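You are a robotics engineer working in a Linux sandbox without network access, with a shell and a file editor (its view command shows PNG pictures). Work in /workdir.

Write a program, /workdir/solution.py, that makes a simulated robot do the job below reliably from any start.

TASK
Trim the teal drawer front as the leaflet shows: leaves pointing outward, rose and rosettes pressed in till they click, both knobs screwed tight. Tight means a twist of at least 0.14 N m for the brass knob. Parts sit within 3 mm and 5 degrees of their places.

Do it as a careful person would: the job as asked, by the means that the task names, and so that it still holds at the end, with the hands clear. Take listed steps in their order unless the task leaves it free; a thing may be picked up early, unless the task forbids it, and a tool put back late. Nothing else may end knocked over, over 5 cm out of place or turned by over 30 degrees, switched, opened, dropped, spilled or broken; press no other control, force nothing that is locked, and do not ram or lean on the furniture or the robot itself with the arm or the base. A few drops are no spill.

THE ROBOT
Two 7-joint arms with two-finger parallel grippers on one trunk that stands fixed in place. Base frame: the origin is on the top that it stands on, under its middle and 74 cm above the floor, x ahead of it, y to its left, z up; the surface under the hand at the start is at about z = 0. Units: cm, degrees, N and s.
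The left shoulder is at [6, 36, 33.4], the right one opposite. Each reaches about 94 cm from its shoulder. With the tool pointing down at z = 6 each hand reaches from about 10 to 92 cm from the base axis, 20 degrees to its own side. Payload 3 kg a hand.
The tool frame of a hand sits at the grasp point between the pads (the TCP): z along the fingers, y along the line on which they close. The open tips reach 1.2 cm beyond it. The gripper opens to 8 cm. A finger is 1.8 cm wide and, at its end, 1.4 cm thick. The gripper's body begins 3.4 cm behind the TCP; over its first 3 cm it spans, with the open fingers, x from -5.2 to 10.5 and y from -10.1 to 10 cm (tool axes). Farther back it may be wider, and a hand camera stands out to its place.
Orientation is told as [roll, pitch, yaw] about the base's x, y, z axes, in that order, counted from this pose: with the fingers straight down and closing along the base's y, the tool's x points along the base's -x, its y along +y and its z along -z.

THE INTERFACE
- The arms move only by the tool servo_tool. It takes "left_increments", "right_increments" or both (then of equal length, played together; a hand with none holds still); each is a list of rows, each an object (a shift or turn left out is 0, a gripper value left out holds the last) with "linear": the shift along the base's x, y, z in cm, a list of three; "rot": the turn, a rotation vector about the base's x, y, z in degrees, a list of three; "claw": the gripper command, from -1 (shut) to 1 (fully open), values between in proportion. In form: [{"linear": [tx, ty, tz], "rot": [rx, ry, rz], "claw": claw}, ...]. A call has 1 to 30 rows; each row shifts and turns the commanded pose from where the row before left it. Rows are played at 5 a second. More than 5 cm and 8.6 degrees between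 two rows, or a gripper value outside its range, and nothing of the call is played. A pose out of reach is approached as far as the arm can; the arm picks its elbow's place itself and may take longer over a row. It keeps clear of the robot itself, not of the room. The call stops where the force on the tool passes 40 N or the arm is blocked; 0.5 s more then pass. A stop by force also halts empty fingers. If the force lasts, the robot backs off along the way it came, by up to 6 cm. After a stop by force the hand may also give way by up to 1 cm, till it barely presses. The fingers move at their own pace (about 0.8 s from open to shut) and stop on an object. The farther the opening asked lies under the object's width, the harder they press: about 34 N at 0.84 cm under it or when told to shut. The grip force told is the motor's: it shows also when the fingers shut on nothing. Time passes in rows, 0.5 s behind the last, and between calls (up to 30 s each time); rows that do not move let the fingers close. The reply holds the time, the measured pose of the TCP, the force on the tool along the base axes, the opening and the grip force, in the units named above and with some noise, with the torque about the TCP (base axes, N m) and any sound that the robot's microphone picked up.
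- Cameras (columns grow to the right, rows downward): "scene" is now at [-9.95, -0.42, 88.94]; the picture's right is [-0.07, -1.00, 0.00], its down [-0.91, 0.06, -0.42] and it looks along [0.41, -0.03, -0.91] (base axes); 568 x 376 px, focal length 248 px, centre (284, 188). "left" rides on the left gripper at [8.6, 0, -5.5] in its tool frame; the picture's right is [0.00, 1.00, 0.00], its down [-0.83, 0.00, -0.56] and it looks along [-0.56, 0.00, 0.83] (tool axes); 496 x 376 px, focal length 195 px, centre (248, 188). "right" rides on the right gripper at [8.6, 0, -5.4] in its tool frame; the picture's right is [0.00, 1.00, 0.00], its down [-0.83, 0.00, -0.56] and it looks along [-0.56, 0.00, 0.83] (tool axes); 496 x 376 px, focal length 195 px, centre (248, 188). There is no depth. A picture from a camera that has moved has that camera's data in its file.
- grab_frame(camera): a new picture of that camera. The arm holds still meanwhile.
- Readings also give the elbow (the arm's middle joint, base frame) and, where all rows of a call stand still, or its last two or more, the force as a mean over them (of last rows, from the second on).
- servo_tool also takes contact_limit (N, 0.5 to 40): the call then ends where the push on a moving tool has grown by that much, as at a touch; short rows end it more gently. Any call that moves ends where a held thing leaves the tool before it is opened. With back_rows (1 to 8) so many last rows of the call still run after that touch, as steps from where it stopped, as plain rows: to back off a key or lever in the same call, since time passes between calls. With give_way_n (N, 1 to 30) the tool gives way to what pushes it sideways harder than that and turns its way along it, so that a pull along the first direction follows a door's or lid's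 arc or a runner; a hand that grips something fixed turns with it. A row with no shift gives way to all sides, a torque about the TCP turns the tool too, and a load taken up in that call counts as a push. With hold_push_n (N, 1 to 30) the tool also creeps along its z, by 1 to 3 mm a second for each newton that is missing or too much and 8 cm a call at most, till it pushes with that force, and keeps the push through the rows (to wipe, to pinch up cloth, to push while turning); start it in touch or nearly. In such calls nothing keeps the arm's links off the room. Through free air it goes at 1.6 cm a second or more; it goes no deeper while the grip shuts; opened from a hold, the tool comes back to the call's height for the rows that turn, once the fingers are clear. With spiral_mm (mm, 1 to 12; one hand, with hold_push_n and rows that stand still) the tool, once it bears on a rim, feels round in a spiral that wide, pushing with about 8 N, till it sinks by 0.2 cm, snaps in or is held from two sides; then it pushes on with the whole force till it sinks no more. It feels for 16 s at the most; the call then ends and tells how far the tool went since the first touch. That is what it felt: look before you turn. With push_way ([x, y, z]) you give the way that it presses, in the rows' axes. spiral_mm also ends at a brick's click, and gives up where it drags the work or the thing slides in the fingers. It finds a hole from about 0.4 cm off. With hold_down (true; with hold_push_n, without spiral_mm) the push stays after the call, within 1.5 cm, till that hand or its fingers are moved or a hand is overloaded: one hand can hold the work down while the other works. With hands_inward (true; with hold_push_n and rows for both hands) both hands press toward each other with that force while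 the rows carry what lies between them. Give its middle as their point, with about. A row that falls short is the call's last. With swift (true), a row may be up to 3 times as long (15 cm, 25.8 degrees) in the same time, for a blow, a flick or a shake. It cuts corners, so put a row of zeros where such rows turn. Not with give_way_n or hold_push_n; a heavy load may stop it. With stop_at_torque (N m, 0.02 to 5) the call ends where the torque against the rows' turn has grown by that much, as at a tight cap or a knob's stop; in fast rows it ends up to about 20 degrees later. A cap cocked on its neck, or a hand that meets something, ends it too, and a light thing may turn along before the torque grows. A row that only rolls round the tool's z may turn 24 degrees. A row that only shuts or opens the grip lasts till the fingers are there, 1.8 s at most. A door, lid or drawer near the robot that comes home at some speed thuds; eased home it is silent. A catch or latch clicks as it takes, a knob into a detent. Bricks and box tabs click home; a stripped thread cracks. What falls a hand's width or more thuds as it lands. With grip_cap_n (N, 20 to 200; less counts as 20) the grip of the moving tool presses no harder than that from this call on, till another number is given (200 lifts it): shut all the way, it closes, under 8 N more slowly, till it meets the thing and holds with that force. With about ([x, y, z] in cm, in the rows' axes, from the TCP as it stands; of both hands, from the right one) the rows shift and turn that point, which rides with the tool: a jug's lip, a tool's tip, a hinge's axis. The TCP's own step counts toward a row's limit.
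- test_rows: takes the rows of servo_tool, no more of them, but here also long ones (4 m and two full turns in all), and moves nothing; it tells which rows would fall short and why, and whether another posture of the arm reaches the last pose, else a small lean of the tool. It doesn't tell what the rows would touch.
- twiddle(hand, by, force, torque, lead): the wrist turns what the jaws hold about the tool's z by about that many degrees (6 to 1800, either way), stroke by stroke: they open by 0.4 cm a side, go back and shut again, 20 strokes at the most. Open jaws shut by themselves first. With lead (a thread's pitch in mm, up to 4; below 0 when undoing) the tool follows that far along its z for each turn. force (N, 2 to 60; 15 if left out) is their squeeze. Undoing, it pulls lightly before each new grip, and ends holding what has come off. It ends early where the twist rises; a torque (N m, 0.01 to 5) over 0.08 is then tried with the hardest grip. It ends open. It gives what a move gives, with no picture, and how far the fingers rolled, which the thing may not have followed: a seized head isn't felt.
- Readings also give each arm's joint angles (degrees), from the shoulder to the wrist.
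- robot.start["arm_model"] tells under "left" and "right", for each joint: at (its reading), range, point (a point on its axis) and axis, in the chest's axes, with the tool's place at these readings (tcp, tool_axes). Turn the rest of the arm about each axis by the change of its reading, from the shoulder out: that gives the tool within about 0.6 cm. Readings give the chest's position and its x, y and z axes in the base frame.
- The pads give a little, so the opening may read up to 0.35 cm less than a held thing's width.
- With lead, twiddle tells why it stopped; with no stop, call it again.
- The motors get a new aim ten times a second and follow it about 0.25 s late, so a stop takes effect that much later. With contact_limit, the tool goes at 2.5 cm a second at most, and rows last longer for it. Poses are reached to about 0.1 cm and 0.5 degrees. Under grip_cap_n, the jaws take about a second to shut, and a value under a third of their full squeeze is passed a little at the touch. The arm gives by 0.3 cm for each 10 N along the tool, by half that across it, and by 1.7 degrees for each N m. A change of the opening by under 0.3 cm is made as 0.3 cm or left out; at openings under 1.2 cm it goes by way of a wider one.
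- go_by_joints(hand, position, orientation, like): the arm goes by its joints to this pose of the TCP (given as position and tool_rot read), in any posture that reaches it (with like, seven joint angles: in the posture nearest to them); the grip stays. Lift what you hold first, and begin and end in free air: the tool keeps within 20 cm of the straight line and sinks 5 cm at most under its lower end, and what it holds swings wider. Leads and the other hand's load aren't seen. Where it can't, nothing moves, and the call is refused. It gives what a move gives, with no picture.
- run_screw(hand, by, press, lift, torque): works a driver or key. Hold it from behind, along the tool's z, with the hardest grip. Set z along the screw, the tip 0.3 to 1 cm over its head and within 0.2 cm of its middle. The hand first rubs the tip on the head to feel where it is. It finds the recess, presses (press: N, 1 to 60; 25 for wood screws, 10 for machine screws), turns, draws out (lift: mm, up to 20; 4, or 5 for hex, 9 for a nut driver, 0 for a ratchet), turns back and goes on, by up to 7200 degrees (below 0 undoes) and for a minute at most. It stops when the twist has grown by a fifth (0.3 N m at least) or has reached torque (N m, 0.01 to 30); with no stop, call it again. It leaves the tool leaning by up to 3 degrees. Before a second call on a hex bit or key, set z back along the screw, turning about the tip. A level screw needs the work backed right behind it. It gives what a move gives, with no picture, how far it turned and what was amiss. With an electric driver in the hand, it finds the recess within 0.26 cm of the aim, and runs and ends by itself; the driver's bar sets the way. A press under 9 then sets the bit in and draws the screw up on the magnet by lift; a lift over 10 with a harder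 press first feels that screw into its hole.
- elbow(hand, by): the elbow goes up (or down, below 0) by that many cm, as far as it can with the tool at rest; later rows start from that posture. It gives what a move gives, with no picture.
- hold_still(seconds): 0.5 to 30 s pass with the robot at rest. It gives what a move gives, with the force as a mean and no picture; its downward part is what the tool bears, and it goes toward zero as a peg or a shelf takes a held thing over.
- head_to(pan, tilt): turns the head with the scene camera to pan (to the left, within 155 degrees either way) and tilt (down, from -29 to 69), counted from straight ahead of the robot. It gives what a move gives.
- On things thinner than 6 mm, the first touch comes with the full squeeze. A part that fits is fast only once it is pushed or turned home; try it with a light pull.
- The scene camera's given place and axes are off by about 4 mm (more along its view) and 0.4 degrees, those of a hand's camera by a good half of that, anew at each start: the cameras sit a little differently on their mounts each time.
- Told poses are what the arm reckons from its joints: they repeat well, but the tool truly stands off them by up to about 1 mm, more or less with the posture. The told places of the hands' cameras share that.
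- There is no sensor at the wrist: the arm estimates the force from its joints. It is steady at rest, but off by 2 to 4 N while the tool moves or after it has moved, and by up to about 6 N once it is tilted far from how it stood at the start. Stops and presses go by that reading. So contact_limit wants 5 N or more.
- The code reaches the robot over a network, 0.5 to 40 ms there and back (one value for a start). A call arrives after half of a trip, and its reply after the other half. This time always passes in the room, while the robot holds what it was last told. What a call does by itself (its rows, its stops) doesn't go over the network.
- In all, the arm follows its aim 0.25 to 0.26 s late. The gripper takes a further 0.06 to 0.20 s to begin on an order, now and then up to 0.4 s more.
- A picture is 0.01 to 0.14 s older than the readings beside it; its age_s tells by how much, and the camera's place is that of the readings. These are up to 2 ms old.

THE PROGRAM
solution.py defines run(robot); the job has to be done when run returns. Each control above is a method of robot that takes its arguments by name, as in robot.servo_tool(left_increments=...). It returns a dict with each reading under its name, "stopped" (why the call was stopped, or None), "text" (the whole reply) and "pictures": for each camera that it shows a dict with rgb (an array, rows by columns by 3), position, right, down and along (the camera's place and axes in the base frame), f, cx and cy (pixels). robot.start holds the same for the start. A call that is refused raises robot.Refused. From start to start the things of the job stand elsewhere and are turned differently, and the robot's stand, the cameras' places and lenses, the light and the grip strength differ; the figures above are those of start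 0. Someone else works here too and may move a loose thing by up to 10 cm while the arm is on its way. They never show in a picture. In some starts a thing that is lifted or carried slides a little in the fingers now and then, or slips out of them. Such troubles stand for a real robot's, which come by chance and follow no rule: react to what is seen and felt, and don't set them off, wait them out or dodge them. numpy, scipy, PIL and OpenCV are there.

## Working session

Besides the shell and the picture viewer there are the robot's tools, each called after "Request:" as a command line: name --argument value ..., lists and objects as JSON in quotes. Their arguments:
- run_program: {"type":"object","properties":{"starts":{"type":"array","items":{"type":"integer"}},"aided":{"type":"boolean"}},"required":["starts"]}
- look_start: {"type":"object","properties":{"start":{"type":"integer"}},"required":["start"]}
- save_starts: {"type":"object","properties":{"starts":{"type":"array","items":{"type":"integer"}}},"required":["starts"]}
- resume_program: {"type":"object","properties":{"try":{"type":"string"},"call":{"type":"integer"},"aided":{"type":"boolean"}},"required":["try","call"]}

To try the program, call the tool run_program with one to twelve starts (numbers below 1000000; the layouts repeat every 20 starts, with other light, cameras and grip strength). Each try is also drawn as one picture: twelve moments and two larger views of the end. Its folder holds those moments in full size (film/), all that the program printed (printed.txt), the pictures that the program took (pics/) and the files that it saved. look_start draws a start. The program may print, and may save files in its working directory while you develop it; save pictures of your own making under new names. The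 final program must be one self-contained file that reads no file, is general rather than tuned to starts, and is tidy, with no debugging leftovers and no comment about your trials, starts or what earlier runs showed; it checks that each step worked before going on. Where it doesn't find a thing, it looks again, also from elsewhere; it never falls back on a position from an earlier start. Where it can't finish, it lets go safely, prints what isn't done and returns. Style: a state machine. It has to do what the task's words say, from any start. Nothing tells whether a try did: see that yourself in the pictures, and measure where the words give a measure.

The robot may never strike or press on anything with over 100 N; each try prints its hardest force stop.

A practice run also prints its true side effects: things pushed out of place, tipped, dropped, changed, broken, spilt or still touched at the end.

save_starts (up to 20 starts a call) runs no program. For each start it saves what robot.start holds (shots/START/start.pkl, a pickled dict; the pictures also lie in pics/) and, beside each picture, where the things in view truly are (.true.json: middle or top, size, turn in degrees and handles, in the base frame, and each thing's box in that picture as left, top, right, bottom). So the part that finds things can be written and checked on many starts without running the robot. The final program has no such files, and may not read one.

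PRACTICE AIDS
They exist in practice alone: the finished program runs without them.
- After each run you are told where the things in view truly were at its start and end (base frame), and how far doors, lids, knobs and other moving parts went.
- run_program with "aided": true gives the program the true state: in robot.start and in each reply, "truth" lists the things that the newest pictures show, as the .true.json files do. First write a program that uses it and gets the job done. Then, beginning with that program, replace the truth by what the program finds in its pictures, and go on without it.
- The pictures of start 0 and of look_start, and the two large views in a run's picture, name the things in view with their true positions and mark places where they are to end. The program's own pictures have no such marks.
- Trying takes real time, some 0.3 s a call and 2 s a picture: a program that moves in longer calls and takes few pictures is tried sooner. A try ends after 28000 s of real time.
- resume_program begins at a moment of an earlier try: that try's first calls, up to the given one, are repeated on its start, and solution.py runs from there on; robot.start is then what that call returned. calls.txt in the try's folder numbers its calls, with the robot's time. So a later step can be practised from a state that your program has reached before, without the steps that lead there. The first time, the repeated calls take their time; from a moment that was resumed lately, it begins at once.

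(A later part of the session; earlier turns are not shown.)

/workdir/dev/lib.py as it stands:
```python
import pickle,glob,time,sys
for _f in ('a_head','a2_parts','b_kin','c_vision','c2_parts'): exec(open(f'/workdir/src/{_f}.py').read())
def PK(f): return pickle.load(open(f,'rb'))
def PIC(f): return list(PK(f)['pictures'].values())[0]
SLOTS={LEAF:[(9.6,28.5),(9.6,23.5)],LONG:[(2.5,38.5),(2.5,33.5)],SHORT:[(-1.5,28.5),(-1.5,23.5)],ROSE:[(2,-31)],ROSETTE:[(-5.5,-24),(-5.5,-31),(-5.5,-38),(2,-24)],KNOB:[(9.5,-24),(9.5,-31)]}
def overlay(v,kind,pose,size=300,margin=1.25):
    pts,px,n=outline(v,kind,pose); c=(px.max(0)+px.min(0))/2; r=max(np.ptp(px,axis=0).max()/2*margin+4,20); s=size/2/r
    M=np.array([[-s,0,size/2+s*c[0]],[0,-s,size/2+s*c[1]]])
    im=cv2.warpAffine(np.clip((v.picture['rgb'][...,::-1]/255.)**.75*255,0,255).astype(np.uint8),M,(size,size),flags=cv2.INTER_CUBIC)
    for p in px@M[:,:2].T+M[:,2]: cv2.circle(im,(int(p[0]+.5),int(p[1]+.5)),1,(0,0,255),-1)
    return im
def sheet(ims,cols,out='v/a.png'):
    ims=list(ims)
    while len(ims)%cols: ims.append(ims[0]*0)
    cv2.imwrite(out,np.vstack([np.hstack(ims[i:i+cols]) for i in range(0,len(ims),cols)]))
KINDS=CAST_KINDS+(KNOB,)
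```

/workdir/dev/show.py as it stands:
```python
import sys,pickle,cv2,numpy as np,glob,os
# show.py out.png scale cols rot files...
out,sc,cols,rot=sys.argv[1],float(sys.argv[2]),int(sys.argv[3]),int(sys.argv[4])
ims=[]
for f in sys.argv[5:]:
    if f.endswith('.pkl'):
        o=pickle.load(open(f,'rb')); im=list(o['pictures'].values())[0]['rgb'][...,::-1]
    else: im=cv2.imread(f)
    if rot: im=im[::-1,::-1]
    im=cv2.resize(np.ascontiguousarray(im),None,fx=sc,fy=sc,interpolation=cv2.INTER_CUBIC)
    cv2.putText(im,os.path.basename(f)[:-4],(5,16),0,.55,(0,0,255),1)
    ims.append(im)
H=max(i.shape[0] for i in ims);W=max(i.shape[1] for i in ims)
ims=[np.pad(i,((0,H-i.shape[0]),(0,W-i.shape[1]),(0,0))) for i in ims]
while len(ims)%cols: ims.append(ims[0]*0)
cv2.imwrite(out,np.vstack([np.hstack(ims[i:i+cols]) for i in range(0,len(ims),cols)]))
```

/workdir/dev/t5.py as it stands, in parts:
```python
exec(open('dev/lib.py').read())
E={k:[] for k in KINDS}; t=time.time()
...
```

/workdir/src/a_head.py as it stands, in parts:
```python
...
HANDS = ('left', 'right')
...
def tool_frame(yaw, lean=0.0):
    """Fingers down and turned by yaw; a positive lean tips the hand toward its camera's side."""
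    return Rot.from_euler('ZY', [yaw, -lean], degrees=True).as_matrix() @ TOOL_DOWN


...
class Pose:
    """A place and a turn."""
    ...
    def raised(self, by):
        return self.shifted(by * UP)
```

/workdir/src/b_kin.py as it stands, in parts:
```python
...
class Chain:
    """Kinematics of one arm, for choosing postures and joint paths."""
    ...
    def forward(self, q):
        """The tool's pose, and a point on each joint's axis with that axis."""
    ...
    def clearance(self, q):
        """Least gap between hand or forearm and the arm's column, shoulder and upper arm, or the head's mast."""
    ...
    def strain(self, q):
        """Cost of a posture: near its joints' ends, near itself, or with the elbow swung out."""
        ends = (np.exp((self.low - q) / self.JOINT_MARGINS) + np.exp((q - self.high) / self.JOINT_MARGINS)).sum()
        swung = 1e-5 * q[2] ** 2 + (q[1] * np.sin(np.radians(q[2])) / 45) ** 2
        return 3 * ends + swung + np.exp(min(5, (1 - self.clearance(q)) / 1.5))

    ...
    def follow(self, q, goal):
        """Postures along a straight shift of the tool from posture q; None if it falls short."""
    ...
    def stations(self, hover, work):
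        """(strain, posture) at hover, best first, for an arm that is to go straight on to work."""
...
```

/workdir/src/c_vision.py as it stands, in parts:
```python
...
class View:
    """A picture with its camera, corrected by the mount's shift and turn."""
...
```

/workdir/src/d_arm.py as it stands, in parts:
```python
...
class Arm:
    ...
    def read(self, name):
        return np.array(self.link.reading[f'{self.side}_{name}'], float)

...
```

Request:
run_program --starts '[0,7]' --aided true

```text
start 0: the program crashed; ended at 112 s after 79 calls; force stops 0; side effects: none; picture: runs/013_start0/film.png
truly, at the start (base frame, cm): long beaded moulding middle [28.5, 36.0, 3.0], turned 0.0 degrees; long beaded moulding middle [28.5, 31.0, 3.0], turned 0.0 degrees; short beaded moulding middle [24.5, 26.0, 3.0], turned 0.0 degrees; short beaded moulding middle [24.5, 21.0, 3.0], turned 0.0 degrees; cast leaf middle [35.4, 26.0, 2.9], turned 0.0 degrees; cast leaf middle [35.4, 21.0, 2.9], turned 0.0 degrees; small cast rosette middle [20.5, -26.5, 3.3], turned -90.0 degrees; small cast rosette middle [20.5, -33.5, 3.3], turned -90.0 degrees; small cast rosette middle [28.0, -26.5, 3.3], turned -90.0 degrees; large cast rose middle [28.0, -33.5, 3.6], turned -90.0 degrees; brass knob middle [35.5, -26.5, 3.9], turned -90.0 degrees; brass knob middle [35.5, -33.5, 3.9], turned -90.0 degrees; drawer front leaflet middle [61.5, -2.8, 13.3], turned -90.0 degrees; trim carrying board middle [32.5, -2.5, 1.4], turned -90.0 degrees; drawer front middle [26.0, -2.5, 2.4], turned -90.0 degrees
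truly, at the end (base frame, cm): long beaded moulding middle [28.5, 36.0, 3.0], turned 0.0 degrees; long beaded moulding middle [28.5, 31.0, 3.0], turned 0.0 degrees; short beaded moulding middle [24.5, 26.0, 3.0], turned 0.0 degrees; short beaded moulding middle [24.5, 21.0, 3.0], turned 0.0 degrees; cast leaf middle [35.4, 26.0, 2.9], turned 0.0 degrees; cast leaf middle [42.0, 8.3, 2.5], turned -52.0 degrees; small cast rosette middle [20.5, -26.5, 3.3], turned -90.0 degrees; small cast rosette middle [20.5, -33.5, 3.3], turned -90.0 degrees; small cast rosette middle [28.0, -26.5, 3.3], turned -90.0 degrees; large cast rose middle [26.0, -2.5, 4.2], turned -90.0 degrees; brass knob middle [35.5, -26.5, 3.9], turned -90.0 degrees; brass knob middle [35.5, -33.5, 3.9], turned -90.0 degrees; trim carrying board middle [32.5, -2.5, 1.4], turned -90.0 degrees; drawer front middle [26.0, -2.5, 2.4], turned -90.0 degrees; drawer front leaflet middle [61.5, -2.8, 13.3], turned -90.0 degrees
Traceback (most recent call last):
  File "solution.py", line 936, in run
    try: _run(robot)
         ~~~~^^^^^^^
  File "solution.py", line 901, in run
    Job(robot).run()
    ~~~~~~~~~~~~~~^^
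  File "solution.py", line 689, in run
    state = state()
  File "solution.py", line 846, in carry
    self.travel(arm, hover.shifted(2.2 * hover.R[:, 1] * (kind in (LONG, SHORT))), tool)
    ~~~~~~~~~~~^^^^^^^^^^^^^^^^^^^^^^^^^^^^^^^^^^^^^^^^^^^^^^^^^^^^^^^^^^^^^^^^^^^^^^^^^
  File "solution.py", line 700, in travel
    arm.travel(hover, work or hover.raised(-1), self.front)
    ~~~~~~~~~~^^^^^^^^^^^^^^^^^^^^^^^^^^^^^^^^^^^^^^^^^^^^^
  File "solution.py", line 638, in travel
    if all(self.hop(q) for q in way[1:-1]) and self.hop(way[-1], hover):
       ~~~^^^^^^^^^^^^^^^^^^^^^^^^^^^^^^^^
  File "solution.py", line 638, in <genexpr>
    if all(self.hop(q) for q in way[1:-1]) and self.hop(way[-1], hover):
           ~~~~~~~~^^^
  File "solution.py", line 622, in hop
    raise Trouble(f"the {self.side} arm was stopped: {reply['stopped']}")
<run_path>.Trouble: the left arm was stopped: stopped (left hand): the held thing left the tool; the commanded pose is now the measured one

start 7: the program ran to its end; ended at 705 s after 420 calls; force stops 0; side effects: none; picture: runs/013_start7/film.png
truly, at the start (base frame, cm): long beaded moulding middle [33.5, 36.0, 3.0], turned 0.0 degrees; long beaded moulding middle [33.5, 31.0, 3.0], turned 0.0 degrees; short beaded moulding middle [29.5, 26.0, 3.0], turned 0.0 degrees; short beaded moulding middle [29.5, 21.0, 3.0], turned 0.0 degrees; cast leaf middle [40.3, 26.0, 2.9], turned 0.0 degrees; cast leaf middle [40.3, 21.0, 2.9], turned 0.0 degrees; small cast rosette middle [25.5, -26.5, 3.3], turned -90.0 degrees; small cast rosette middle [25.5, -33.5, 3.3], turned -90.0 degrees; small cast rosette middle [25.5, -40.5, 3.3], turned -90.0 degrees; small cast rosette middle [33.0, -26.5, 3.3],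 turned -90.0 degrees; large cast rose middle [33.0, -33.5, 3.6], turned -90.0 degrees; brass knob middle [40.5, -26.5, 3.9], turned -90.0 degrees; brass knob middle [40.5, -33.5, 3.9], turned -90.0 degrees; drawer front leaflet middle [66.0, -2.5, 13.3], turned -90.0 degrees; trim carrying board middle [37.5, -2.5, 1.4], turned -90.0 degrees; drawer front middle [31.0, -2.5, 2.4], turned -90.0 degrees
truly, at the end (base frame, cm): long beaded moulding middle [37.5, -3.0, 3.6], turned -90.0 degrees; long beaded moulding middle [25.5, -3.1, 3.6], turned -90.0 degrees; short beaded moulding middle [31.5, 7.0, 3.6], turned -180.0 degrees; short beaded moulding middle [31.6, -13.0, 3.6], turned -180.0 degrees; cast leaf middle [31.6, -8.5, 3.5], turned -89.0 degrees; cast leaf middle [31.5, 2.4, 3.5], turned 90.0 degrees; small cast rosette middle [25.6, -13.1, 3.9], turned -90.0 degrees; small cast rosette middle [37.6, -13.0, 3.9], turned -90.0 degrees; small cast rosette middle [37.5, 7.0, 3.9], turned -89.0 degrees; small cast rosette middle [25.5, 6.9, 3.9], turned -89.0 degrees; large cast rose middle [31.6, -3.0, 4.2], turned -90.0 degrees; brass knob middle [31.7, -18.2, 5.0], turned -44.0 degrees; brass knob middle [31.4, 12.2, 4.5], turned -84.0 degrees
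```

```bash
cd /workdir; grep -h '^[A-Z]\|REFUSED' runs/013_start0/log.txt | cut -c1-220
```

```text
MOUNT left 0.016 -0.109 -0.026 -0.02 0.052 0.003 26.125 -2.654 3.37 0.187
MOUNT right 0.232 0.063 -0.062 -0.161 0.07 -0.014 25.95 -2.513 3.33 0.32
PLAN rose0 1.0 lean 0 [ 27.98 -33.56   2.73] [0.  0.  1.4] 6
HOVER [-0.04  0.01  0.  ] 0.3 0.92
HELD by outline [ 0.027 -0.011  1.34 ] holes [[0.063, -0.019, 1.34]]
   REFUSED go_by_joints it found no way there; nothing moved [35.5  1.2 14.4] [  51.    5.   -1.  150.  -25.   12. -112.]
AIM front (array([25.979, -2.523,  3.33 ]), 0.3) held [0.063 0.    1.34 ] seen [ 0.126 -0.044  0.   ] 0.0 0.42 ('TRUTH', [26.0, -2.5, 9.2], -90.0, 0, [7.5, 10.9])
INSERT [-0.02  0.02  0.15]
PRESS [0.   0.04 0.02]
CHECK [-0.03 -0.01  0.  ] -0.0 1.0 ('TRUTH', [26.0, -2.5, 4.2], -90.0, 0, [2.5, 5.9])
PLAN leaf1 0.9 lean 0 [35.92 20.76  2.77] [-0.7   0.    1.35] 0
HOVER [-0.29  0.15  0.  ] -0.0 1.0
HELD by outline [ 0.627 -0.019  1.443] holes [[-0.65, -0.004, 1.437], [1.943, -0.006, 1.45]]
```

```bash
cd /workdir; tail -12 runs/013_start0/log.txt | cut -c1-260; echo; grep -h '^[A-Z]\|REFUSED' runs/013_start7/log.txt | sed "s/array//g; s/np.float64//g; s/  */ /g" | cut -c1-190
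```

```text
68  102.2 servo l 34.89 20.91 5.38 | 0.0 -0.2 -179.9 F -0.1 -1.9 1.2 g 3.64 0.1   
69  103.5 servo l 34.88 20.9 4.08 | -0.1 -0.2 -179.9 F 0.1 -2.1 1.0 g 3.64 0.1  {'contact_limit': 10} 
70  104.2 servo l 34.97 20.9 4.12 | 0.0 0.3 -179.9 F -0.1 -2.4 0.7 g 3.64 0.1   
71  105.0 servo l 34.87 20.93 4.09 | -0.1 -0.2 179.6 F 0.2 -2.4 0.9 g 3.64 0.1   
72  105.7 servo l 35.0 20.89 4.22 | 0.0 0.3 -179.9 F 0.2 -1.9 0.3 g 3.64 0.0   
73  106.8 servo l 34.99 20.89 4.21 | 0.0 0.3 -179.9 F 0.2 -2.0 0.3 g 2.24 33.8   
74  108.3 servo l 34.96 20.87 5.36 | 0.0 0.3 -179.9 F 0.7 -2.1 0.2 g 2.24 34.0   
75  109.8 servo l 34.97 20.89 9.75 | 0.0 0.3 -179.9 F 0.0 -1.2 -0.5 g 2.24 33.9   
76   picture p014_leaf1
HELD by outline [ 0.627 -0.019  1.443] holes [[-0.65, -0.004, 1.437], [1.943, -0.006, 1.45]]
77  111.0 go_by l 41.41 13.13 13.5 | 0.6 7.3 166.0 F -1.4 0.1 -0.8 g 2.24 34.1 [31, 0, 1, 157, -6, 16, -156]  
78  112.1 go_by l 40.64 9.42 12.93 | 0.0 6.4 154.1 F -1.1 -0.4 -0.4 g 0.0 23.9 [32, 3, 5, 154, -5, 17, -164]  heard: thud | stopped (left hand): the held thing left the tool; the commanded pose is now the measured one

MOUNT left 0.235 0.135 -0.107 -0.029 -0.124 -0.177 31.091 -2.452 3.35 0.077
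MOUNT right 0.082 -0.087 0.024 -0.045 -0.058 -0.118 30.955 -2.549 3.33 0.178
PLAN rose0 0.6 lean 0 [ 32.97 -33.57 2.73] [0. 0. 1.4] 5
HOVER [ 0.06 -0. 0. ] 0.2 0.99
HELD by outline [-0.007 -0.043 1.4 ] holes [[0.039, -0.04, 1.4]]
 REFUSED go_by_joints it found no way there; nothing moved [41.3 0.7 15. ] [ 51. 8. -6. 145. -23. 13. -117.]
 REFUSED go_by_joints it found no way there; nothing moved [47.4 -7.8 14.8] [ 49. 11. -24. 143. -76. -2. -83.]
AIM front (([30.977, -2.547, 3.33 ]), 0.16) held [0.039 0. 1.4 ] seen [0.062 0.036 0. ] -0.0 0.49 ('TRUTH', [31.0, -2.6, 9.1], -90.0, 0, [7.4, 10.8])
INSERT [0.09 0.03 0.16]
PRESS [0.07 0.05 0.02]
CHECK [-0.03 -0.01 0. ] -0.0 0.96 ('TRUTH', [31.0, -2.5, 4.2], -90.0, 0, [2.5, 5.9])
PLAN leaf1 0.6 lean 0 [40.84 26.06 2.75] [-0.7 0. 1.35] 0
HOVER [-0.23 -0.02 0. ] -0.1 0.99
HELD by outline [0.668 0.013 1.371] holes [[-0.66, 0.019, 1.369], [1.952, 0.013, 1.374]]
AIM front (([31.004, -2.451, 3.33 ]), 0.12) held [0.646 0. 1.371] seen [-0.052 -0.131 -0. ] 0.6 0.57 ('TRUTH', [31.0, -8.0, 8.5], -90.0, 0, [7.5, 9.4])
INSERT [0.02 0.03 0.82]
SPIRAL [-0.02 -0.12 0.04]
CHECK [-0.08 0.03 0. ] 0.4 0.88 ('TRUTH', [31.0, -7.9, 3.5], -90.0, 0, [2.5, 4.5])
PLAN leaf2 0.1 lean 0 [40.84 20.98 2.75] [-0.7 0. 1.35] 0
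HOVER [-0.22 0.03 0. ] -0.1 1.0
HELD by outline [ 0.673 -0.006 1.32 ] holes [[-0.669, -0.011, 1.32], [1.954, -0.019, 1.32]]
AIM front (([31.068, -2.479, 3.33 ]), 0.08) held [0.642 0. 1.32 ] seen [-0.103 -0.121 0. ] -0.4 0.42 ('TRUTH', [31.0, 2.9, 8.4], 90.0, 0, [7.4, 9.4])
INSERT [-0.04 -0.01 0.03]
CHECK [ 0. -0.04 0. ] -0.3 0.92 ('TRUTH', [31.0, 2.9, 3.5], 90.0, 0, [2.5, 4.5])
PLAN rosette3 0.7 lean 0 [ 32.94 -26.45 2.73] [0. 0. 1.4] 19
HOVER [ 0.08 -0.11 0. ] 0.2 0.95
HELD by outline [-0.035 -0.014 1.4 ] holes [[0.005, -0.01, 1.4]]
 REFUSED go_by_joints it found no way there; nothing moved [35.1 11.8 15.2] [ 58. 14. -0. 135. -27. 17. -115.]
 REFUSED go_by_joints it found no way there; nothing moved [42.7 3.8 14.9] [ 58. 15. -19. 136. -79. -1. -80.]
AIM front (([30.987, -2.543, 3.33 ]), 0.18) held [0.005 0. 1.4 ] seen [ 0.397 0.166 -0. ] -0.0 0.23 ('TRUTH', [25.1, 7.4, 8.8], -90.0, 1, [7.4, 10.2])
INSERT [0.03 0.05 0.13]
PRESS [ 0.01 0.07 -0.04]
CHECK [ 0.01 -0.01 0. ] 0.0 0.87 ('TRUTH', [25.0, 7.5, 3.9], -90.0, 0, [2.5, 5.2])
PLAN rosette4 2.0 lean 0 [ 25.32 -26.5 2.73] [0. 0. 1.4] 26
HOVER [ 0.23 -0.03 0. ] 0.2 0.98
HELD by outline [-0.036 -0.03 1.48 ] holes [[0.002, -0.022, 1.48]]
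AIM front (([30.99 , -2.557, 3.33 ]), 0.24) held [0.002 0. 1.48 ] seen [0.339 0.255 0. ] -0.0 0.23 ('TRUTH', [24.9, -12.6, 8.9], -90.0, 0, [7.5, 10.2])
INSERT [-0.01 0.03 0.67]
PRESS [ 0.01 0.03 -0.01]
CHECK [ 0.03 -0.01 0. ] 0.0 0.93 ('TRUTH', [25.0, -12.6, 3.9], -90.0, 0, [2.5, 5.2])
PLAN rosette5 2.8 lean 0 [ 25.47 -40.68 2.73] [0. 0. 1.4] -134
HOVER [0.03 0.05 0. ] 0.2 0.77
HELD by outline [-0.011 -0.089 1.37 ] holes [[-0.042, -0.086, 1.37]]
 REFUSED go_by_joints it found no way there; nothing moved [ 55.5 -16.4 15.4] [ 57. 15. -40. 138. -79. 5. 49.]
AIM front (([30.971, -2.683, 3.33 ]), 0.26) held [-0.042 0. 1.37 ] seen [ 0.027 -0.004 0. ] 0.0 0.34 ('TRUTH', [37.0, 7.4, 8.9], -89.0, 0, [7.5, 10.2])
INSERT [-0.01 0.05 0.64]
PRESS [ 0.02 0.06 -0.03]
CHECK [-0.02 -0. 0. ] 0.0 1.0 ('TRUTH', [37.0, 7.4, 3.9], -89.0, 0, [2.5, 5.2])
PLAN rosette6 2.5 lean 8 [ 25.4 -33.62 2.73] [0. 0. 1.488] 7
HOVER [0.14 0.04 0. ] 0.2 0.92
HELD by outline [0.197 0.005 1.507] holes [[0.215, 0.009, 1.505]]
 REFUSED go_by_joints it found no way there; nothing moved [ 49.1 -10.2 21.1] [ 31. -2. -1. 146. -18. 20. -138.]
 REFUSED go_by_joints it found no way there; nothing moved [ 50.1 -13.5 19.7] [ 42. 1. -24. 147. -75. 1. -93.]
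AIM front (([30.913, -2.643, 3.33 ]), 0.28) held [0.215 0. 1.505] seen [0.104 0.063 0. ] -0.0 0.51 ('TRUTH', [37.0, -12.7, 8.8], -90.0, 1, [7.4, 10.2])
INSERT [0. 0.06 0.17]
PRESS [-0.01 0.07 0.02]
CHECK [0.02 0. 0. ] 0.0 1.0 ('TRUTH', [37.0, -12.6, 3.9], -90.0, 0, [2.5, 5.2])
PLAN long7 0.9 lean 0 [33.5 31.1 2.75] [0. 0. 1.35] 0
HOVER [0.1 0.03 0. ] -180.0 1.0
HELD by outline [ 0.028 -0.005 1.32 ] holes [[5.836, 0.013, 1.341], [-5.601, -5.002, 1.301], [-8.221, -5.022, 1.291]]
 REFUSED go_by_joints it found no way there; nothing moved [53.6 10.3 22.1] [ 9. 5. 29. 141. 72. -2. -82.]
AIM front (([31.145, -2.579, 3.33 ]), 0.17) held [0.036 0. 1.32 ] seen [ 0.01 -0.134 0. ] -0.3 0.59 ('TRUTH', [27.1, -2.6, 8.6], -90.0, 0, [7.4, 9.7])
INSERT [-0.08 -0.02 0.67]
CHECK [0.04 0.01 0. ] -0.2 0.95 ('TRUTH', [25.0, -2.5, 3.6], -90.0, 0, [2.5, 4.7])
PLAN long8 0.6 lean 0 [33.44 36.16 2.75] [0. 0. 1.35] 0
HOVER [ 0.15 -0.02 0. ] -179.9 0.99
HELD by outline [ 0.02 -0.017 1.47 ] holes [[5.833, -0.027, 1.491], [5.845, -5.039, 1.508], [-5.756, -5.052, 1.468]]
 REFUSED go_by_joints it found no way there; nothing moved [60.8 17.5 22.6] [ -2. 9. 28. 134. 74. 1. -95.]
AIM front (([31.129, -2.588, 3.33 ]), 0.09) held [0.033 0. 1.47 ] seen [ 0.004 -0.131 -0. ] -0.1 0.36 ('TRUTH', [39.3, -2.4, 8.6], -90.0, 0, [7.5, 9.7])
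INSERT [-0.07 0. 0.1 ]
CHECK [ 0.02 -0.05 0. ] -0.0 0.95 ('TRUTH', [37.0, -2.5, 3.6], -90.0, 0, [2.5, 4.7])
PLAN short9 4.4 lean 14 [29.44 20.96 2.75] [-1.9 0. 1.504] 0
HOVER [-0.27 0.14 0. ] 179.8 0.86
HELD by outline [2.212 0.005 0.96 ] holes [[3.509, -0.03, 0.634]]
 REFUSED go_by_joints it found no way there; nothing moved [35.6 -2.9 10.8] [ 80. 15. -22. 142. 68. 17. -99.]
AIM front (([31.087, -2.518, 3.33 ]), 0.06) held [2.212 0. 0.96 ] seen [-0.47 -0.095 -0. ] -0.2 0.44 ('TRUTH', [30.7, -14.7, 8.6], -180.0, 1, [7.4, 9.7])
INSERT [0.08 0.01 0.82]
SPIRAL [ 0.18 -0.06 0. ]
CHECK [-0.08 -0.03 0. ] -0.1 0.93 ('TRUTH', [30.9, -12.6, 3.6], 180.0, 0, [2.5, 4.7])
PLAN short10 4.6 lean 14 [29.5 26.06 2.75] [-1.9 0. 1.504] 0
HOVER [-0.33 0.07 0. ] 179.9 0.87
HELD by outline [2.215 0.071 0.96 ] holes [[3.567, 0.056, 0.628]]
AIM front (([31.067, -2.537, 3.33 ]), 0.05) held [2.215 0. 0.96 ] seen [-0.106 -0.128 -0. ] -1.0 0.28 ('TRUTH', [30.6, 5.4, 8.3], -180.0, 5, [6.9, 9.7])
INSERT [ 0.03 -0.01 1.07]
SPIRAL [ 0.3 -0.05 0.11]
CHECK [-0.02 -0.02 0. ] 0.2 0.88 ('TRUTH', [31.0, 7.4, 3.6], -180.0, 0, [2.5, 4.7])
PLAN knob11 0.4 lean 0 [ 40.45 -33.58 2.73] [0. 0. 2.6] 4
HOVER [ 0.2 -0. 0. ] 0.2 0.66
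HELD by outline [2.00e-03 2.70e-02 2.61e+00] holes [[-0.158, 0.019, 2.61]]
AIM front (([30.965, -2.628, 3.33 ]), 0.07) held [-0.158 0. 2.61 ] seen [ 0.209 0.066 -0. ] -0.0 0.6 ('TRUTH', [31.1, 12.7, 9.5], -90.0, 1, [7.4, 11.6])
INSERT [-0.04 0.07 0.62]
SCREW [-0. 0.09 0.17]
CHECK [ 0.03 -0.19 0. ] 0.0 0.65 ('TRUTH', [31.1, 12.7, 4.5], -84.0, 0, [2.4, 6.6])
PLAN knob12 1.3 lean 0 [ 40.36 -26.67 2.73] [0. 0. 2.6] 35
HOVER [0.27 0.18 0. ] 0.2 0.75
HELD by outline [0.039 0.052 2.65 ] holes [[-0.132, 0.047, 2.65]]
AIM front (([30.934, -2.648, 3.33 ]), 0.06) held [-0.132 0. 2.65 ] seen [ 0.119 0.154 -0. ] -0.0 0.67 ('TRUTH', [31.0, -17.8, 9.5], -90.0, 0, [7.4, 11.6])
INSERT [-0.06 0.07 0.61]
SCREW [1.58 1.77 1.81]
CHECK [ 0.78 -0.16 0. ] 0.0 0.83 ('TRUTH', [31.7, -18.2, 5.0], -44.0, 0, [2.9, 7.1])
```

```bash
cd /workdir; grep -B3 -A1 '^PRESS\|^SPIRAL' runs/013_start7/log.txt | grep -v '^[A-Z]' | cut -c1-330 | head -14; echo ...; tail -32 runs/013_start7/log.txt | grep 'twid\|TOUCH' | cut -c1-420;  grep twid runs/013_start7/log.txt | head -2 | cut -c1-420
```

```text
56   84.8 servo r 31.03 -2.52 4.89 | 0.0 0.0 -175.0 F 1.2 -0.3 -1.4 g 4.37 42.8  {'contact_limit': 6} stopped in row 12 (right hand): TOUCH
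57   87.3 servo r 31.01 -2.5 4.75 | -0.2 0.1 -174.9 F -6.3 -7.5 27.8 g 4.37 42.8  {'hold_push_n': 28, 'push_way': [0, 0, -1]} heard: snap
58   89.1 servo r 30.96 -2.54 4.75 | -0.2 0.1 -174.9 F -0.2 -1.0 -1.6 g 5.58 0.0   
--
85  123.5 servo l 31.03 -7.37 5.52 | -0.2 -0.1 90.1 F -0.5 1.0 1.0 g 2.22 43.0  {'contact_limit': 6} stopped in row 5 (left hand): TOUCH
86  126.6 servo l 30.99 -7.52 4.74 | -0.3 0.3 90.1 F 1.7 1.1 1.7 g 2.22 43.0  {'hold_push_n': 10, 'spiral_mm': 4, 'push_way': [0, 0, -1]} the left tool went since the first touch: [-0.04, -0.12, -0.8] | stopped in row 3 (left hand): it sank and bears again, or is held from two sides; the commanded pose is now the measured one
87  127.5 servo l 30.99 -7.51 4.73 | -0.3 0.3 90.1 F 2.2 1.2 0.3 g 3.31 0.1   
--
143  193.9 servo r 24.98 7.49 4.86 | 0.0 -0.1 -160.1 F -0.5 -1.0 0.2 g 2.81 42.8  {'contact_limit': 6} stopped in row 13 (right hand): TOUCH
144  196.4 servo r 24.96 7.51 4.69 | 0.0 0.0 -160.1 F -4.1 -9.9 27.7 g 2.81 42.4  {'hold_push_n': 28, 'push_way': [0, 0, -1]} heard: snap
145  198.4 servo r 24.93 7.5 4.69 | 0.0 -0.1 -160.1 F 1.5 -0.7 -0.3 g 3.98 0.0   
--
169  227.3 servo r 25.02 -12.55 5.48 | 0.0 0.1 -153.8 F -0.9 -0.3 1.2 g 2.81 43.0  {'contact_limit': 6} stopped in row 7 (right hand): TOUCH
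170  229.8 servo r 25.04 -12.55 4.8 | -0.2 0.0 -153.8 F -2.0 1.0 29.4 g 2.81 42.6  {'hold_push_n': 28, 'push_way': [0, 0, -1]} heard: snap
...
403  679.4 servo r 31.0 -17.7 6.59 | 0.2 -0.1 -144.9 F -13.6 -7.2 33.7 g 2.85 43.1  {'contact_limit': 6} stopped in row 7 (right hand): TOUCH
404  691.8 twidd r 33.06 -16.82 7.84 | -2.0 -2.0 78.0 F 0.0 0.5 -0.9 g 4.45 0.7  {'by': 1800, 'lead': 1.0, 'torque': 0.2} stops so far: 1 | stopped: the arm was blocked (hand on something outside); the commanded pose is now the measured one | fingers rolled: 260.0 | strokes: 2
405  695.9 twidd r 32.64 -16.0 7.79 | -1.8 -2.3 77.8 F -0.6 -0.5 0.5 g 0.0 0.2  {'by': 1800, 'lead': 1.0, 'torque': 0.2} stops so far: 1 | fingers rolled: 0.0 | strokes: 0 | stopped: the jaws are shut, and hold nothing
406  698.0 twidd r 32.64 -16.0 7.79 | -1.8 -2.3 77.8 F -0.6 -0.6 0.5 g 0.0 0.0  {'by': 1800, 'lead': 1.0, 'torque': 0.2} stops so far: 1 | fingers rolled: 0.0 | strokes: 0 | stopped: the jaws are shut, and hold nothing
375  557.3 twidd r 31.08 12.67 6.25 | -0.8 0.2 -77.2 F -0.5 -1.3 -2.8 g 4.49 0.0  {'by': 1800, 'lead': 1.0, 'torque': 0.2} fingers rolled: 1160.0 | strokes: 7
376  620.5 twidd r 31.11 12.69 6.09 | 0.1 -0.1 -67.5 F 0.7 -0.8 -1.1 g 4.49 0.0  {'by': 1800, 'lead': 1.0, 'torque': 0.2} fingers rolled: 890.0 | strokes: 6
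```

```bash
cd /workdir; grep -A30 '^PLAN knob12' runs/013_start7/log.txt | grep -v '^[A-Z]' | cut -c1-150 | head -19; sed -n '/^PLAN knob11/,/^PLAN knob12/p' runs/013_start7/log.txt | tail -12 | cut -c1-250;  python3 - <<'E'
import pickle,glob
for f in sorted(glob.glob('/workdir/runs/013_start7/p*knob*.pkl')): print(f[-15:],pickle.load(open(f,'rb'))['last']['right_joint angles'])
E
```

```text
381  649.4 servo r 31.04 12.65 11.07 | 0.2 0.0 63.0 F -0.8 1.0 -2.7 g 4.25 0.1   
382  654.5 go_by r 40.35 -26.63 10.95 | 0.0 -0.2 -144.8 F -0.7 0.1 -1.1 g 4.25 0.1 [-88, 15, 94, 162, -38, 24, -173]  
383   picture p057_knob12
384  655.9 servo r 40.64 -26.5 7.42 | -0.1 0.2 -144.8 F -1.7 -0.2 0.4 g 4.25 0.0   
385  656.7 servo r 40.63 -26.52 7.43 | -0.1 0.2 -144.9 F -1.6 -0.5 0.4 g 4.25 0.0   
386  657.4 servo r 40.61 -26.48 7.43 | 0.3 -0.1 -144.9 F -0.1 0.2 -1.7 g 4.25 0.1   
387  659.2 servo r 40.59 -26.43 5.29 | -0.2 -0.2 -144.8 F -1.0 0.5 -1.0 g 4.25 0.0  {'contact_limit': 10} 
388  659.9 servo r 40.66 -26.59 5.39 | 0.1 0.2 -144.8 F -1.6 1.4 0.4 g 4.25 0.1   
389  660.6 servo r 40.7 -26.43 5.27 | -0.2 -0.2 -144.8 F -0.5 -1.2 -0.4 g 4.25 0.0   
390  661.4 servo r 40.56 -26.47 5.39 | 0.1 0.2 -144.8 F -1.8 -0.2 -0.5 g 4.25 0.2   
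391  662.8 servo r 40.56 -26.47 5.38 | 0.1 0.2 -144.8 F -2.1 -0.2 -0.6 g 2.85 43.4   
392  664.3 servo r 40.59 -26.49 6.54 | 0.1 0.2 -144.8 F -0.8 -1.4 -2.6 g 2.85 43.1   
393  665.9 servo r 40.49 -26.55 11.03 | 0.1 0.2 -144.9 F 0.2 -1.1 -3.2 g 2.85 42.6   
394   picture p058_knob12
395  667.6 go_by r 45.62 -27.22 11.87 | 8.3 0.0 -145.7 F -1.6 -1.5 -3.7 g 2.85 43.5 [-62, 6, 72, 155, -36, 24, -172]  
396  672.0 go_by r 43.2 -20.06 18.92 | 10.1 11.6 -148.0 F 1.0 -2.0 -1.6 g 2.85 43.2 [68, -18, -50, 159, -50, 28, -148]  
397  673.6 go_by r 31.11 -17.8 10.95 | -0.1 0.2 -145.0 F -1.5 -0.2 -1.9 g 2.85 43.0 [97, -23, -77, 168, -54, 28, -142]  
398   picture p059_knob12
399  674.5 servo r 31.01 -17.75 10.96 | 0.3 -0.1 -145.0 F -0.7 -0.6 -3.3 g 2.85 43.0   
373  490.4 servo r 30.99 12.65 7.03 | 0.0 0.2 -176.0 F -0.9 1.1 -1.8 g 2.85 42.9   
374  492.2 servo r 31.06 12.65 6.56 | 0.1 0.1 -175.9 F -1.0 -1.0 0.5 g 2.85 42.7  {'contact_limit': 6} stopped in row 6 (right hand): TOUCH
INSERT [-0.04  0.07  0.62]
375  557.3 twidd r 31.08 12.67 6.25 | -0.8 0.2 -77.2 F -0.5 -1.3 -2.8 g 4.49 0.0  {'by': 1800, 'lead': 1.0, 'torque': 0.2} fingers rolled: 1160.0 | strokes: 7
376  620.5 twidd r 31.11 12.69 6.09 | 0.1 -0.1 -67.5 F 0.7 -0.8 -1.1 g 4.49 0.0  {'by': 1800, 'lead': 1.0, 'torque': 0.2} fingers rolled: 890.0 | strokes: 6
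377  645.1 twidd r 31.1 12.67 6.11 | 0.2 0.0 63.0 F 0.1 -0.4 -1.3 g 4.45 0.1  {'by': 1800, 'lead': 1.0, 'torque': 0.2} fingers rolled: 88.0 | strokes: 3 | stopped: the twist at the wrist rose to the torque asked for
SCREW [-0.    0.09  0.17]
378  646.0 servo r 31.1 12.67 6.1 | 0.2 0.0 63.0 F 0.0 -0.4 -1.5 g 3.98 0.0   
379  647.8 servo r 31.04 12.66 11.05 | 0.2 0.0 63.0 F -0.5 0.5 -2.1 g 3.98 0.1   
380   picture p056_knob11
CHECK [ 0.03 -0.19  0.  ] 0.0 0.65 ('TRUTH', [31.1, 12.7, 4.5], -84.0, 0, [2.4, 6.6])
PLAN knob12 1.3 lean 0 [ 40.36 -26.67   2.73] [0.  0.  2.6] 35
p053_knob11.pkl [-105.4, 13.7, 100.2, 163.9, -37.4, 22.9, -153.9]
p054_knob11.pkl [-106.1, 12.8, 101.5, 163.9, -34.1, 22.3, -156.2]
p055_knob11.pkl [59.7, 20.7, 2.9, 127.9, -2.3, 31.2, -119.7]
p056_knob11.pkl [46.8, 21.2, 15.3, 127.8, -9.9, 32.0, 6.6]
p057_knob12.pkl [-88.1, 14.6, 94.1, 161.9, -38.4, 24.1, -173.1]
p058_knob12.pkl [-90.5, 11.7, 98.0, 162.4, -32.2, 22.1, -177.3]
p059_knob12.pkl [97.2, -23.3, -76.7, 168.3, -54.5, 28.0, -142.4]
p060_knob12.pkl [95.0, -23.0, -71.4, 166.5, -50.8, 27.5, -6.3]
```

View /workdir/runs/013_start7/film.png

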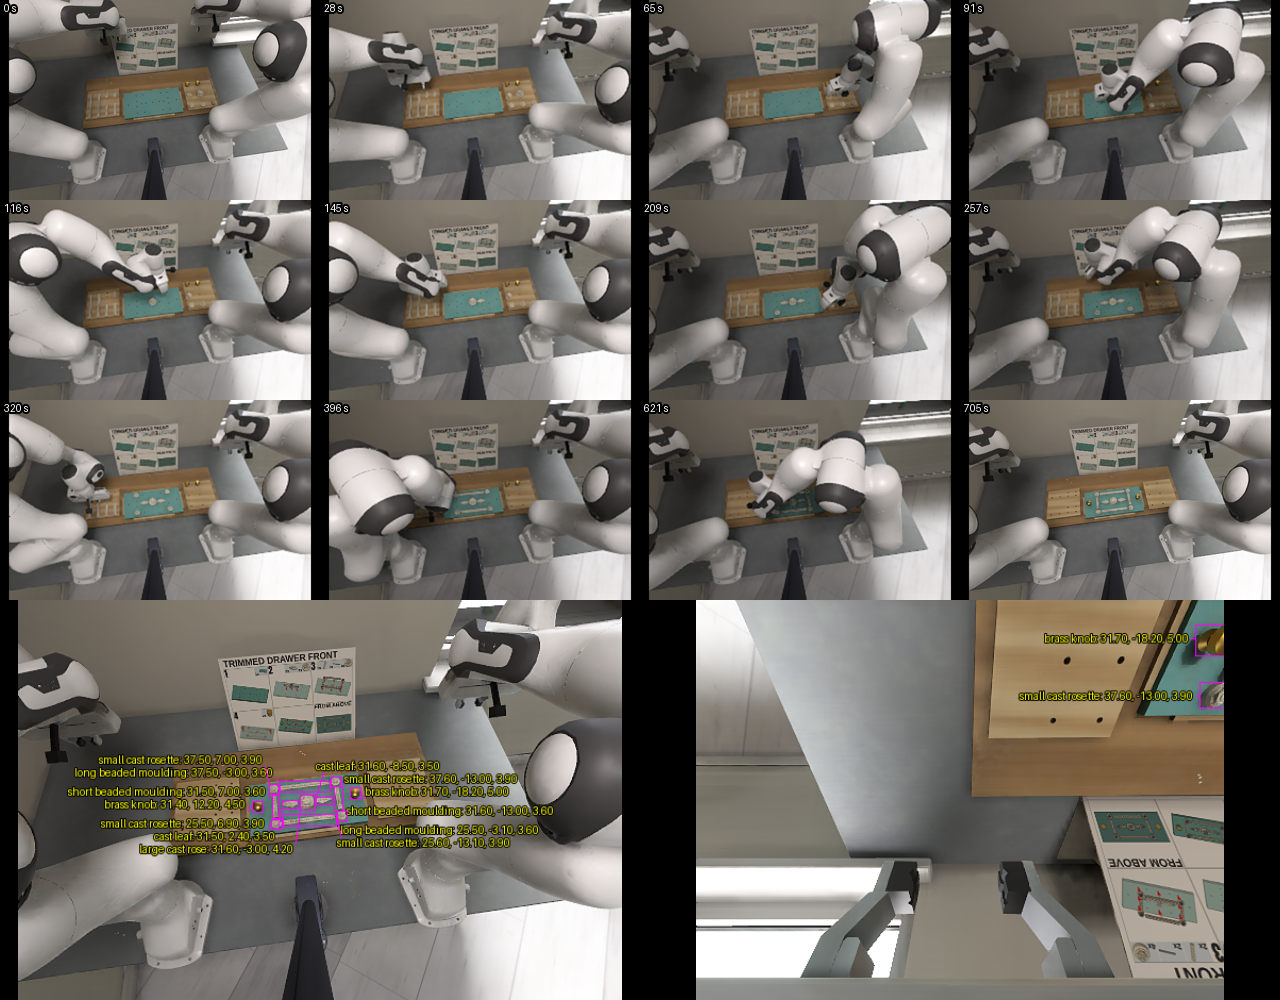

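```bash
cd /workdir; cat > dev/t7.py <<'E'
exec(open('dev/lib.py').read())
ims=[]; K={k.name:k for k in KINDS}
for d in sys.argv[1:]:
  for r in PK(d+'/data.pkl'):
    k=K[r['kind']]; v=View(PIC(f"{d}/{r['tag']}.pkl"),r['mount']); pose=Pose(*r['tool'])@Pose(*r['held'])
    im=overlay(v,k,pose,300,1.3); cv2.putText(im,r['tag'],(3,14),0,.5,(0,255,255)); ims.append(im)
sheet(ims[:15],5)
E
python3 dev/t7.py runs/013_start7 runs/013_start0; python3 dev/show.py v/b.png 1.5 1 0 $(ls runs/013_start0/film/*|tail -1)
```

```text
(no output)
```

View /workdir/v/a.png

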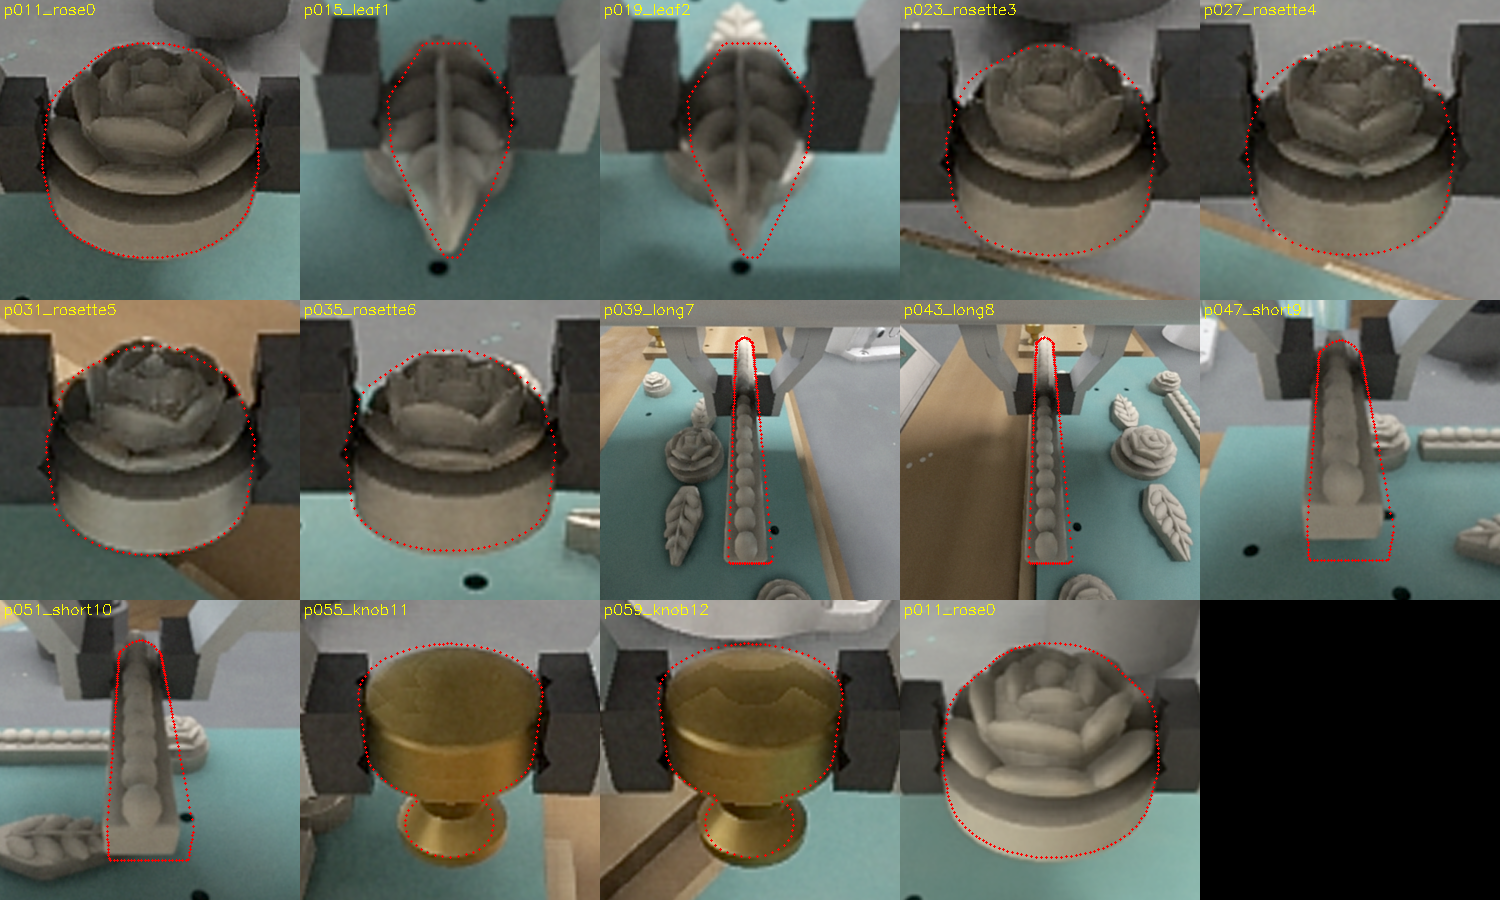

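```bash
cd /workdir; cat > dev/t8.py <<'E'
exec(open('dev/lib.py').read())
s=PK('shots/7/start.pkl'); C={h:Chain(s['arm_model'][h],np.array(s['chest position'])) for h in HANDS}
def sig(h,q):
    t,j,a=C[h].forward(np.array(q,float)); return np.linalg.svd(np.vstack([np.cross(a,t.p-j).T,20*a.T]))[1][-1]
for h,q in (('right',[97,-23,-77,168,-54,28,-142]),('right',[59.7,20.7,2.9,127.9,-2.3,31.2,-119.7]),('right',[-88,15,94,162,-38,24,-173]),('left',[32,11,-3,167,4,2,-155]),('left',[0,16,28,160,129,-10,77]),('left',[-45,8,66,157,157,-21,41]),('left',[44,13,12,157,-14,11,-21])):
    q=np.array(q,float); print(h,q,'sig %.2f strain %.2f cl %.1f'%(sig(h,q),C[h].strain(q),C[h].clearance(q)))
    f=C[h].follow(q,C[h].forward(q)[0].raised(-4.4)) if C[h].forward(q)[0].p[2]>9 else None
    if f: print('     down',f[-1].round(),'sig %.2f strain %.2f cl %.1f'%(sig(h,f[-1]),C[h].strain(f[-1]),C[h].clearance(f[-1])))
for p,yaw in (((24.5,-26,4),90),((20.5,-33.5,4),120),((20.5,-40.5,4),120),((20.5,-45.5,4),120),((35.5,-31.5,5.3),0),((32,40,58),0),((26,-22,6),0)):
    P=Pose(np.array(p,float),tool_frame(yaw)); t=time.time()
    print(p,[(round(c,1),q.round().tolist(),round(sig('left',q),1)) for c,q in C['left'].stations(P.raised(6),P)],round(time.time()-t,2))
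E
python3 dev/t8.py; sed -n '/^399/,/^403/p' runs/013_start7/log.txt | cut -c1-120
```

```text
right [  97.  -23.  -77.  168.  -54.   28. -142.] sig 6.46 strain 0.86 cl 4.1
     down [ 139.  -11. -119.  167.  -53.   13. -142.] sig 2.44 strain 1.00 cl 4.6
right [  59.7   20.7    2.9  127.9   -2.3   31.2 -119.7] sig 8.22 strain 0.00 cl 13.6
     down [  60.   27.    2.  127.   -3.   26. -119.] sig 7.96 strain 0.00 cl 13.3
right [ -88.   15.   94.  162.  -38.   24. -173.] sig 4.39 strain 0.36 cl 8.0
     down [ -48.   15.   52.  160.  -46.   16. -166.] sig 3.75 strain 0.17 cl 9.3
left [  32.   11.   -3.  167.    4.    2. -155.] sig 2.57 strain 0.31 cl 10.8
left [  0.  16.  28. 160. 129. -10.  77.] sig 1.87 strain 0.12 cl 9.8
left [-45.   8.  66. 157. 157. -21.  41.] sig 2.69 strain 1.02 cl 5.6
     down [-15.  14.  43. 160. 133. -14.  72.] sig 2.39 strain 0.15 cl 8.7
left [ 44.  13.  12. 157. -14.  11. -21.] sig 3.92 strain 0.12 cl 4.3
(24.5, -26, 4) [(np.float64(0.4), [50.0, 38.0, 25.0, 104.0, -23.0, 43.0, -183.0], np.float64(9.6))] 0.04
(20.5, -33.5, 4) [(np.float64(0.1), [76.0, 45.0, 3.0, 87.0, -3.0, 48.0, -160.0], np.float64(8.4))] 0.04
(20.5, -40.5, 4) [(np.float64(0.2), [76.0, 60.0, 6.0, 59.0, -6.0, 61.0, -158.0], np.float64(5.2))] 0.04
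(20.5, -45.5, 4) [] 0.05
(35.5, -31.5, 5.3) [(np.float64(0.1), [67.0, 48.0, -1.0, 78.0, 1.0, 53.0, 66.0], np.float64(7.4))] 0.04
(32, 40, 58) [(np.float64(0.0), [-9.0, -42.0, -0.0, 109.0, -0.0, 112.0, -9.0], np.float64(12.1))] 0.04
(26, -22, 6) [(np.float64(0.1), [66.0, 28.0, 5.0, 113.0, -4.0, 39.0, 74.0], np.float64(10.0))] 0.04
399  674.5 servo r 31.01 -17.75 10.96 | 0.3 -0.1 -145.0 F -0.7 -0.6 -3.3 g 2.85 43.0   
400  675.9 servo r 31.07 -17.78 7.17 | -0.4 -0.2 -145.0 F 0.3 -0.7 -1.4 g 2.85 43.0   
401  676.7 servo r 31.05 -17.75 7.14 | -0.2 0.2 -144.9 F 1.0 0.8 0.0 g 2.85 42.7   
402  677.4 servo r 31.05 -17.75 7.14 | 0.3 -0.2 -144.9 F -0.1 0.5 -0.9 g 2.85 42.5   
403  679.4 servo r 31.0 -17.7 6.59 | 0.2 -0.1 -144.9 F -13.6 -7.2 33.7 g 2.85 43.1  {'contact_limit': 6} stopped in row 
```

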